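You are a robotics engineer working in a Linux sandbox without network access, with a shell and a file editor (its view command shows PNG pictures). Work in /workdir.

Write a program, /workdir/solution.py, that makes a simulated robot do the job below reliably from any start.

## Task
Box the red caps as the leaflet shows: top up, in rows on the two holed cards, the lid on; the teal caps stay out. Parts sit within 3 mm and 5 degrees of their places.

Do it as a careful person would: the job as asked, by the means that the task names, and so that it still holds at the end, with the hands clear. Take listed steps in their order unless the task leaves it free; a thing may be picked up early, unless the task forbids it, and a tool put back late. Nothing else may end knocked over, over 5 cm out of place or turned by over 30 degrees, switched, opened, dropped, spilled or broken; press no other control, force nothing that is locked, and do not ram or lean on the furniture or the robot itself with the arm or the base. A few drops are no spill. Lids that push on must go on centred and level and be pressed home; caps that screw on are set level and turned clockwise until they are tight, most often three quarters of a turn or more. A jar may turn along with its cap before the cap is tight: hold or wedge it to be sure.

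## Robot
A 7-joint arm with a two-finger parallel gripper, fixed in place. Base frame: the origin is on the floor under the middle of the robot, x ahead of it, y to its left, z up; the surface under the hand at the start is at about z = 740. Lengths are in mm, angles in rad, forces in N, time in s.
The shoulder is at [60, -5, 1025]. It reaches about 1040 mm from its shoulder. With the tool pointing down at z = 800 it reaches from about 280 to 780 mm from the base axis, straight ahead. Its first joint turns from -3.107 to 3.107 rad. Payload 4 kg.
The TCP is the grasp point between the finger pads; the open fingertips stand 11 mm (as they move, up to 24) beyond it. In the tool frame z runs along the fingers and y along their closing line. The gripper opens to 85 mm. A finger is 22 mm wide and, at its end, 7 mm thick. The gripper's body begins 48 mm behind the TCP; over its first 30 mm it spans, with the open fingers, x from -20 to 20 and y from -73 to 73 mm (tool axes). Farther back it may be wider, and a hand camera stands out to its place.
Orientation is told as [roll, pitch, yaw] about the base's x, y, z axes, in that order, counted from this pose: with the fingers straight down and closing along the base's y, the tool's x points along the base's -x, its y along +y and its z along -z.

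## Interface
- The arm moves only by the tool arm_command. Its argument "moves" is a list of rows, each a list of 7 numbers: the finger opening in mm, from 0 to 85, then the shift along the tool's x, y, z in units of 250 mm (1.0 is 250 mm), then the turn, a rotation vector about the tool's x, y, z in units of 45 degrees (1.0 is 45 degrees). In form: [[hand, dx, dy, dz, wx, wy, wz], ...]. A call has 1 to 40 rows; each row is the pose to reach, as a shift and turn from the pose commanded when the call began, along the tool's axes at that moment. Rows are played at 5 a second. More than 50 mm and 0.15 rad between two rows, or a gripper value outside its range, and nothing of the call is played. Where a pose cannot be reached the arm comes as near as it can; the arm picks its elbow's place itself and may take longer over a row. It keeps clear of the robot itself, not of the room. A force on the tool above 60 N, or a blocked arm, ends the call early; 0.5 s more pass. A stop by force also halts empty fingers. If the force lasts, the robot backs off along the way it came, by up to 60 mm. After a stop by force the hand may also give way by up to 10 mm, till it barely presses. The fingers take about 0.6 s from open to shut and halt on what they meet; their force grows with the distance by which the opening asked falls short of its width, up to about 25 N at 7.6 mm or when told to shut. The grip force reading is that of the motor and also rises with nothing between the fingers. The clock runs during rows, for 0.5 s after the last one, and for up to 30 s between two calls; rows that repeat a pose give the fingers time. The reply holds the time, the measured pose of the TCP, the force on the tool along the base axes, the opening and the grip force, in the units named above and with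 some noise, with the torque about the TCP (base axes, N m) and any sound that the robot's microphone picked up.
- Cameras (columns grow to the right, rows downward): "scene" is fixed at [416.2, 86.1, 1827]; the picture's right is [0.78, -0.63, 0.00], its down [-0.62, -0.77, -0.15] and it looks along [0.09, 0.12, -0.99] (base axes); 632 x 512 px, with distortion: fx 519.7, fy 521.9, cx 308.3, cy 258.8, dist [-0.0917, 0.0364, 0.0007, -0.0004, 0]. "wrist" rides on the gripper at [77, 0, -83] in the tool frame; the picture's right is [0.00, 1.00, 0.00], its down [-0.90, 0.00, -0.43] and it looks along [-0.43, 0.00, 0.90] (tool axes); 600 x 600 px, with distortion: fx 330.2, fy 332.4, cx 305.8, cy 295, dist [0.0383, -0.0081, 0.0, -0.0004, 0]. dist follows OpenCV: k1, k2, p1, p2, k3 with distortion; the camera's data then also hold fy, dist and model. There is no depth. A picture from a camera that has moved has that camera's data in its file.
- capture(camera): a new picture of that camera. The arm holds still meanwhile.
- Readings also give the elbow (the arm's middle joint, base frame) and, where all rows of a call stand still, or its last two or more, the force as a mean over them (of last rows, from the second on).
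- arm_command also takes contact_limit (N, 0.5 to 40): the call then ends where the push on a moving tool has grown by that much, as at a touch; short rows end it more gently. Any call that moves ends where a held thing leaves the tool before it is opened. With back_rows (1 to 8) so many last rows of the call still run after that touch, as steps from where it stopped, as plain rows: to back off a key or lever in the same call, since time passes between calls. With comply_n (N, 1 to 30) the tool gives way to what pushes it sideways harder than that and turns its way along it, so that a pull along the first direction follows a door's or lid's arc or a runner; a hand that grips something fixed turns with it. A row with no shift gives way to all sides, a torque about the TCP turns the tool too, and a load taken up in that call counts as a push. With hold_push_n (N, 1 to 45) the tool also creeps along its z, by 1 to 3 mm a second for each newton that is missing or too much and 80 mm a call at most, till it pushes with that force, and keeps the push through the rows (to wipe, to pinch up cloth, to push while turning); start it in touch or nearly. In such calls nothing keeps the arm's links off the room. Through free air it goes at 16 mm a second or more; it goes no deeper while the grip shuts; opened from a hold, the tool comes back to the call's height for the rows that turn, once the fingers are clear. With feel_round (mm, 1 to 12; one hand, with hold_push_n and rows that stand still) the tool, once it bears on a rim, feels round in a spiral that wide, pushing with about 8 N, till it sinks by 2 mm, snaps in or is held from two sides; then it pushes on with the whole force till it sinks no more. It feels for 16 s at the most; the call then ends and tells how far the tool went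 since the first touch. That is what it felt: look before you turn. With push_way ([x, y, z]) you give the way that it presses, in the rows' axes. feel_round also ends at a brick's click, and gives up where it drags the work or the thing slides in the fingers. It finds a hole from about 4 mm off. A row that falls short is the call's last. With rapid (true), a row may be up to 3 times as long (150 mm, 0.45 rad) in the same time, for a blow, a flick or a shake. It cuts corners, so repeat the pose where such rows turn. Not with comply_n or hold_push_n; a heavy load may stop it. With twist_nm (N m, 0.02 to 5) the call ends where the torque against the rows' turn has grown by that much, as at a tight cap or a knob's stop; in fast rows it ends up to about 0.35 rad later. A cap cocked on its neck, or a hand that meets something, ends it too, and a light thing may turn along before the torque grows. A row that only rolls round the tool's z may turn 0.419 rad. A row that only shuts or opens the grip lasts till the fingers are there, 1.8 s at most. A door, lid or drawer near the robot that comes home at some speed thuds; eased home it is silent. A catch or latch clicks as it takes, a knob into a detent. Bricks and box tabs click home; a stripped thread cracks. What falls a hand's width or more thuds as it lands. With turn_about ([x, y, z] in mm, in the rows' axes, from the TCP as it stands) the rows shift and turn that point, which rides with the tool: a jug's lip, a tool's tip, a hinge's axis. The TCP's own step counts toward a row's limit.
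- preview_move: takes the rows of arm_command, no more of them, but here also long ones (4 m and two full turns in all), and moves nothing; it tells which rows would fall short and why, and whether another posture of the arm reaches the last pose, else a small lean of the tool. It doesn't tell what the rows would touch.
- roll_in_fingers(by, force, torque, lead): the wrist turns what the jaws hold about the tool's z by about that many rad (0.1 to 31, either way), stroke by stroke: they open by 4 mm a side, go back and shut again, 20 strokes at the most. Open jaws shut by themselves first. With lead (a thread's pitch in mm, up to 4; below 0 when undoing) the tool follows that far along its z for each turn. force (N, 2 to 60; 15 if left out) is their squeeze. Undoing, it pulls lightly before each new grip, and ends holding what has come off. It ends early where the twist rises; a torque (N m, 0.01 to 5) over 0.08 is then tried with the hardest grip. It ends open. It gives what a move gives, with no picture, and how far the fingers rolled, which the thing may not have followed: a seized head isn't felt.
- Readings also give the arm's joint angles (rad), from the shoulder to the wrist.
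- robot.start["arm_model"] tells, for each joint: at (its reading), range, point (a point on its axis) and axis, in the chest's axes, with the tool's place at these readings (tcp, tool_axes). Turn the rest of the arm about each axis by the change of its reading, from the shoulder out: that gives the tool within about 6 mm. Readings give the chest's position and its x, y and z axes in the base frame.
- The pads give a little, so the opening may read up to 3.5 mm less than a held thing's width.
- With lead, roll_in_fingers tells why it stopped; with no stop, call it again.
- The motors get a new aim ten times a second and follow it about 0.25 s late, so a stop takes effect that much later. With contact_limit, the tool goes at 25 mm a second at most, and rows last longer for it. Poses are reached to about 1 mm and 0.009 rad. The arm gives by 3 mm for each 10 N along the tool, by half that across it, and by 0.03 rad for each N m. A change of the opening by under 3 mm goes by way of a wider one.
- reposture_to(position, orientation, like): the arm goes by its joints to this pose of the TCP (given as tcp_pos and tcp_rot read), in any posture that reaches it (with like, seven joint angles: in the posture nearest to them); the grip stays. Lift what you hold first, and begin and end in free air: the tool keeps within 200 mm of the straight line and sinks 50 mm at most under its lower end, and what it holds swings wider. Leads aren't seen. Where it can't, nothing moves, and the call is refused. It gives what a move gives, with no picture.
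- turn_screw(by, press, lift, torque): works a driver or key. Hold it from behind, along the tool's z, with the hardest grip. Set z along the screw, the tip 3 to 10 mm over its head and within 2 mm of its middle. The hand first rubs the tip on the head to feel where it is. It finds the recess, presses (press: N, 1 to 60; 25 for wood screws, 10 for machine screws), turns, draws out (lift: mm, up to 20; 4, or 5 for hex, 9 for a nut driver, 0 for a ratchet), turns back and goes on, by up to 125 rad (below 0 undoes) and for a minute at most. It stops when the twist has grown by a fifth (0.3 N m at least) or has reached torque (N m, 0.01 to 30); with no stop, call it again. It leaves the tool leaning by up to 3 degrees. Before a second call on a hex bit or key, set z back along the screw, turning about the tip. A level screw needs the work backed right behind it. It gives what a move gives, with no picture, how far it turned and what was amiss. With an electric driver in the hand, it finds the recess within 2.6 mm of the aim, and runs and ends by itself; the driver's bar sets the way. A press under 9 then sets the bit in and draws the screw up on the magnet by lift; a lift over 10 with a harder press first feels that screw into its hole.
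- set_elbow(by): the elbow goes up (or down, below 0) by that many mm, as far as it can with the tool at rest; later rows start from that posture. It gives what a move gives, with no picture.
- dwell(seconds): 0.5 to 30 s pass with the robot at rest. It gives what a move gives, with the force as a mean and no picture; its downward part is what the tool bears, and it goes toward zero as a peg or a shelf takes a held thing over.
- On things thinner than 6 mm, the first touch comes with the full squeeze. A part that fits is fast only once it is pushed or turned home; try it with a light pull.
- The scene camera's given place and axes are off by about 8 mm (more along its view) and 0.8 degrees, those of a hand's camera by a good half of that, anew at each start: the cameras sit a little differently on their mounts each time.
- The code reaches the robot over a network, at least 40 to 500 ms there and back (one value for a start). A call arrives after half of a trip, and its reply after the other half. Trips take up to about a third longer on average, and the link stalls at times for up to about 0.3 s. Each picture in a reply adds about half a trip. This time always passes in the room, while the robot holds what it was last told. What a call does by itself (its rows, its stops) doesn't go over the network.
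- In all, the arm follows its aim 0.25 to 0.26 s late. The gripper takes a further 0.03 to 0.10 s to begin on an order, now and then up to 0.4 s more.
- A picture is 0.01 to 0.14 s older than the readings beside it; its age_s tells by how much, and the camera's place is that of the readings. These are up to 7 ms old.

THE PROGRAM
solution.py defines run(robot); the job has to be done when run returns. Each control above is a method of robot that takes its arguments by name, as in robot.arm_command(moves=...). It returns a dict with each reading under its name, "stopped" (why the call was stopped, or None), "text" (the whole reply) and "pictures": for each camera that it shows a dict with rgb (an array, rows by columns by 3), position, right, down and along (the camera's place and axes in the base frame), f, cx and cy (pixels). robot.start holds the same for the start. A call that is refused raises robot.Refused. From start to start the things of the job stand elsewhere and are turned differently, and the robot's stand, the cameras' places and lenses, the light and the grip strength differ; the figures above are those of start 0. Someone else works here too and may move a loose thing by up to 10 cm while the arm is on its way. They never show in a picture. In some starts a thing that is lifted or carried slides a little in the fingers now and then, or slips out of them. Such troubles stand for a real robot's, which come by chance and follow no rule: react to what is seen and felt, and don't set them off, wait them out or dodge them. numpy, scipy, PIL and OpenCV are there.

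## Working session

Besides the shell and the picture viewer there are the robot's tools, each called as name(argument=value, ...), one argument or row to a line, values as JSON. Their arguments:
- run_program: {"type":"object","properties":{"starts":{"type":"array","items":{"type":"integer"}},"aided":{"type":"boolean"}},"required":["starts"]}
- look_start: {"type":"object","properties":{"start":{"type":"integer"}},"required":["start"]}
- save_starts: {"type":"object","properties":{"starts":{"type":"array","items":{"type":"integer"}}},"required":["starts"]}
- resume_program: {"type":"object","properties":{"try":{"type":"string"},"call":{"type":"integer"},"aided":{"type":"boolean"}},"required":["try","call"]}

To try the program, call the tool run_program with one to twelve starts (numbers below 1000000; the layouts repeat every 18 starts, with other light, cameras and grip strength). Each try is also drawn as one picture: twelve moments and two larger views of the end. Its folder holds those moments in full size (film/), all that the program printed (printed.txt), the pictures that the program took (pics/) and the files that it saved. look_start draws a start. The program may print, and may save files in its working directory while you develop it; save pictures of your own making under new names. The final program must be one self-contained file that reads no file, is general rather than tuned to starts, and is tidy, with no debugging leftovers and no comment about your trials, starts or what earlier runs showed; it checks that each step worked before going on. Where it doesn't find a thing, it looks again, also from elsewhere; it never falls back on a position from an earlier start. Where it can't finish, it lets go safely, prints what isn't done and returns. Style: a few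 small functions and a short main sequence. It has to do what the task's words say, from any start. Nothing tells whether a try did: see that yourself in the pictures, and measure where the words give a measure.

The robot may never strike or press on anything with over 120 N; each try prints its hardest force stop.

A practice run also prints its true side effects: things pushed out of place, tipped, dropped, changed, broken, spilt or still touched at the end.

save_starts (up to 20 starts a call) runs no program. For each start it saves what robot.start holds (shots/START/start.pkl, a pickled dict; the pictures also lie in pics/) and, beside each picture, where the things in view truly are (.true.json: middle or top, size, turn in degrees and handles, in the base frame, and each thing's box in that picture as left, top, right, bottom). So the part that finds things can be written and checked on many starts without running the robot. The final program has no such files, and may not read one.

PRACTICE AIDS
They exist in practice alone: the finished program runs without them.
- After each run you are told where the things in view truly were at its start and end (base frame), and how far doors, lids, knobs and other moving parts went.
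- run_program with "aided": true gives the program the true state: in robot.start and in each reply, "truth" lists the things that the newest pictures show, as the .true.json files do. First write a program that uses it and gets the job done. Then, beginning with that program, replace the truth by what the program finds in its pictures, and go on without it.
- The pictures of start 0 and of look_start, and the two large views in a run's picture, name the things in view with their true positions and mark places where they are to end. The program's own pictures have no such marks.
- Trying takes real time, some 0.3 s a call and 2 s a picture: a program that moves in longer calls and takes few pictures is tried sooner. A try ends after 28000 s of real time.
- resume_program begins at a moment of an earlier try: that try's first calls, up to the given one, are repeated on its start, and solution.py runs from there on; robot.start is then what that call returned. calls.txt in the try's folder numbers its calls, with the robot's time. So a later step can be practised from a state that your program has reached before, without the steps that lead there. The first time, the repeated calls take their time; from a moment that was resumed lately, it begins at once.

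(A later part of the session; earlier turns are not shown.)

View /workdir/dev/ev22.png

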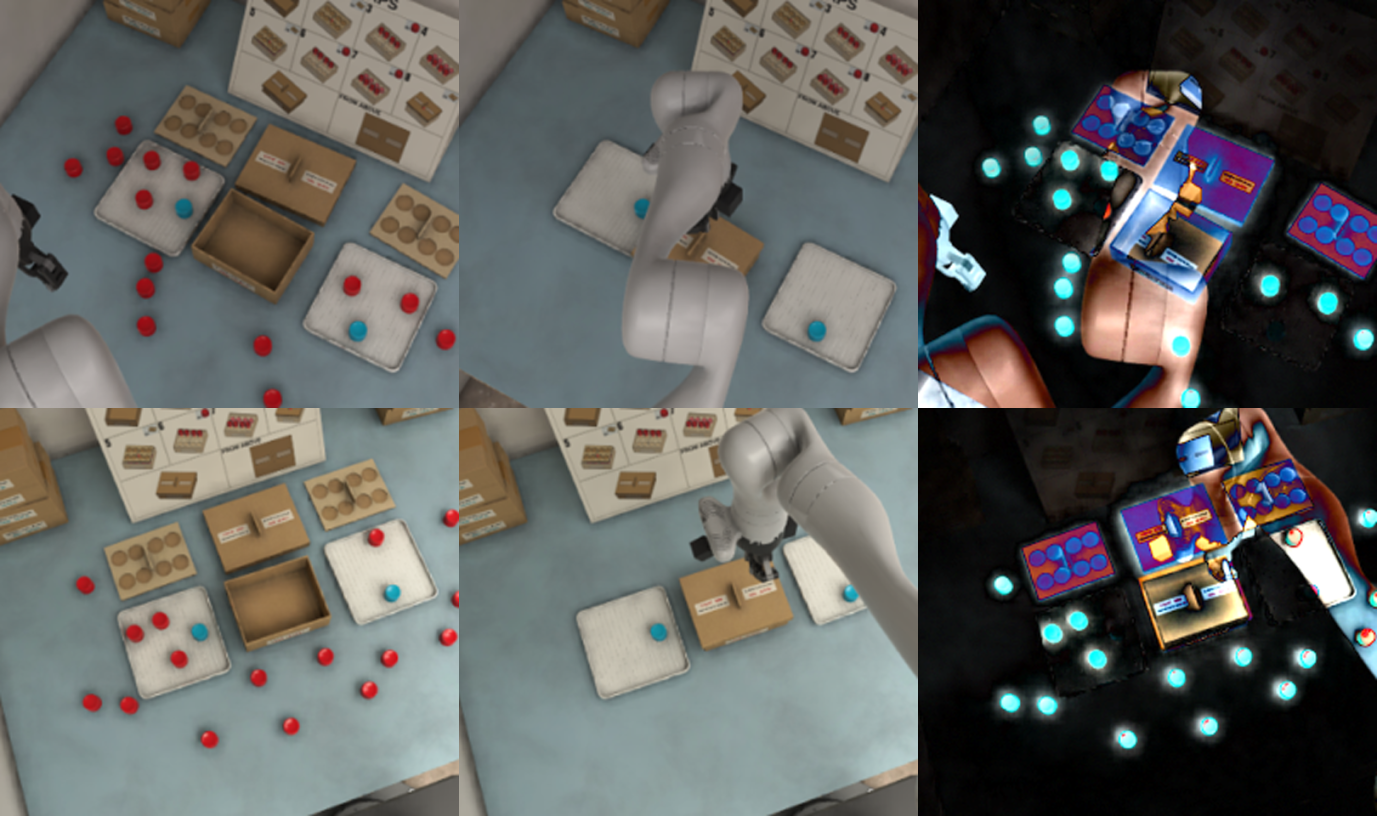

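View /workdir/dev/end22.png

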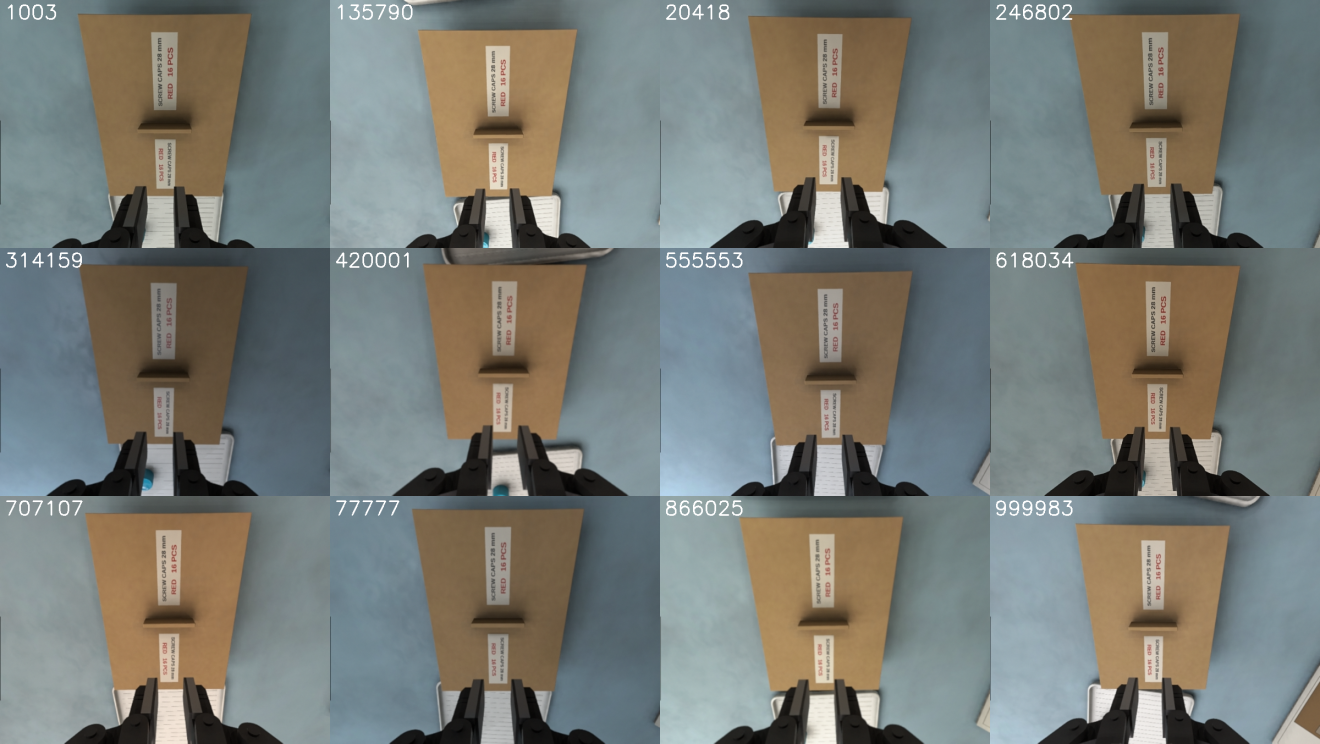

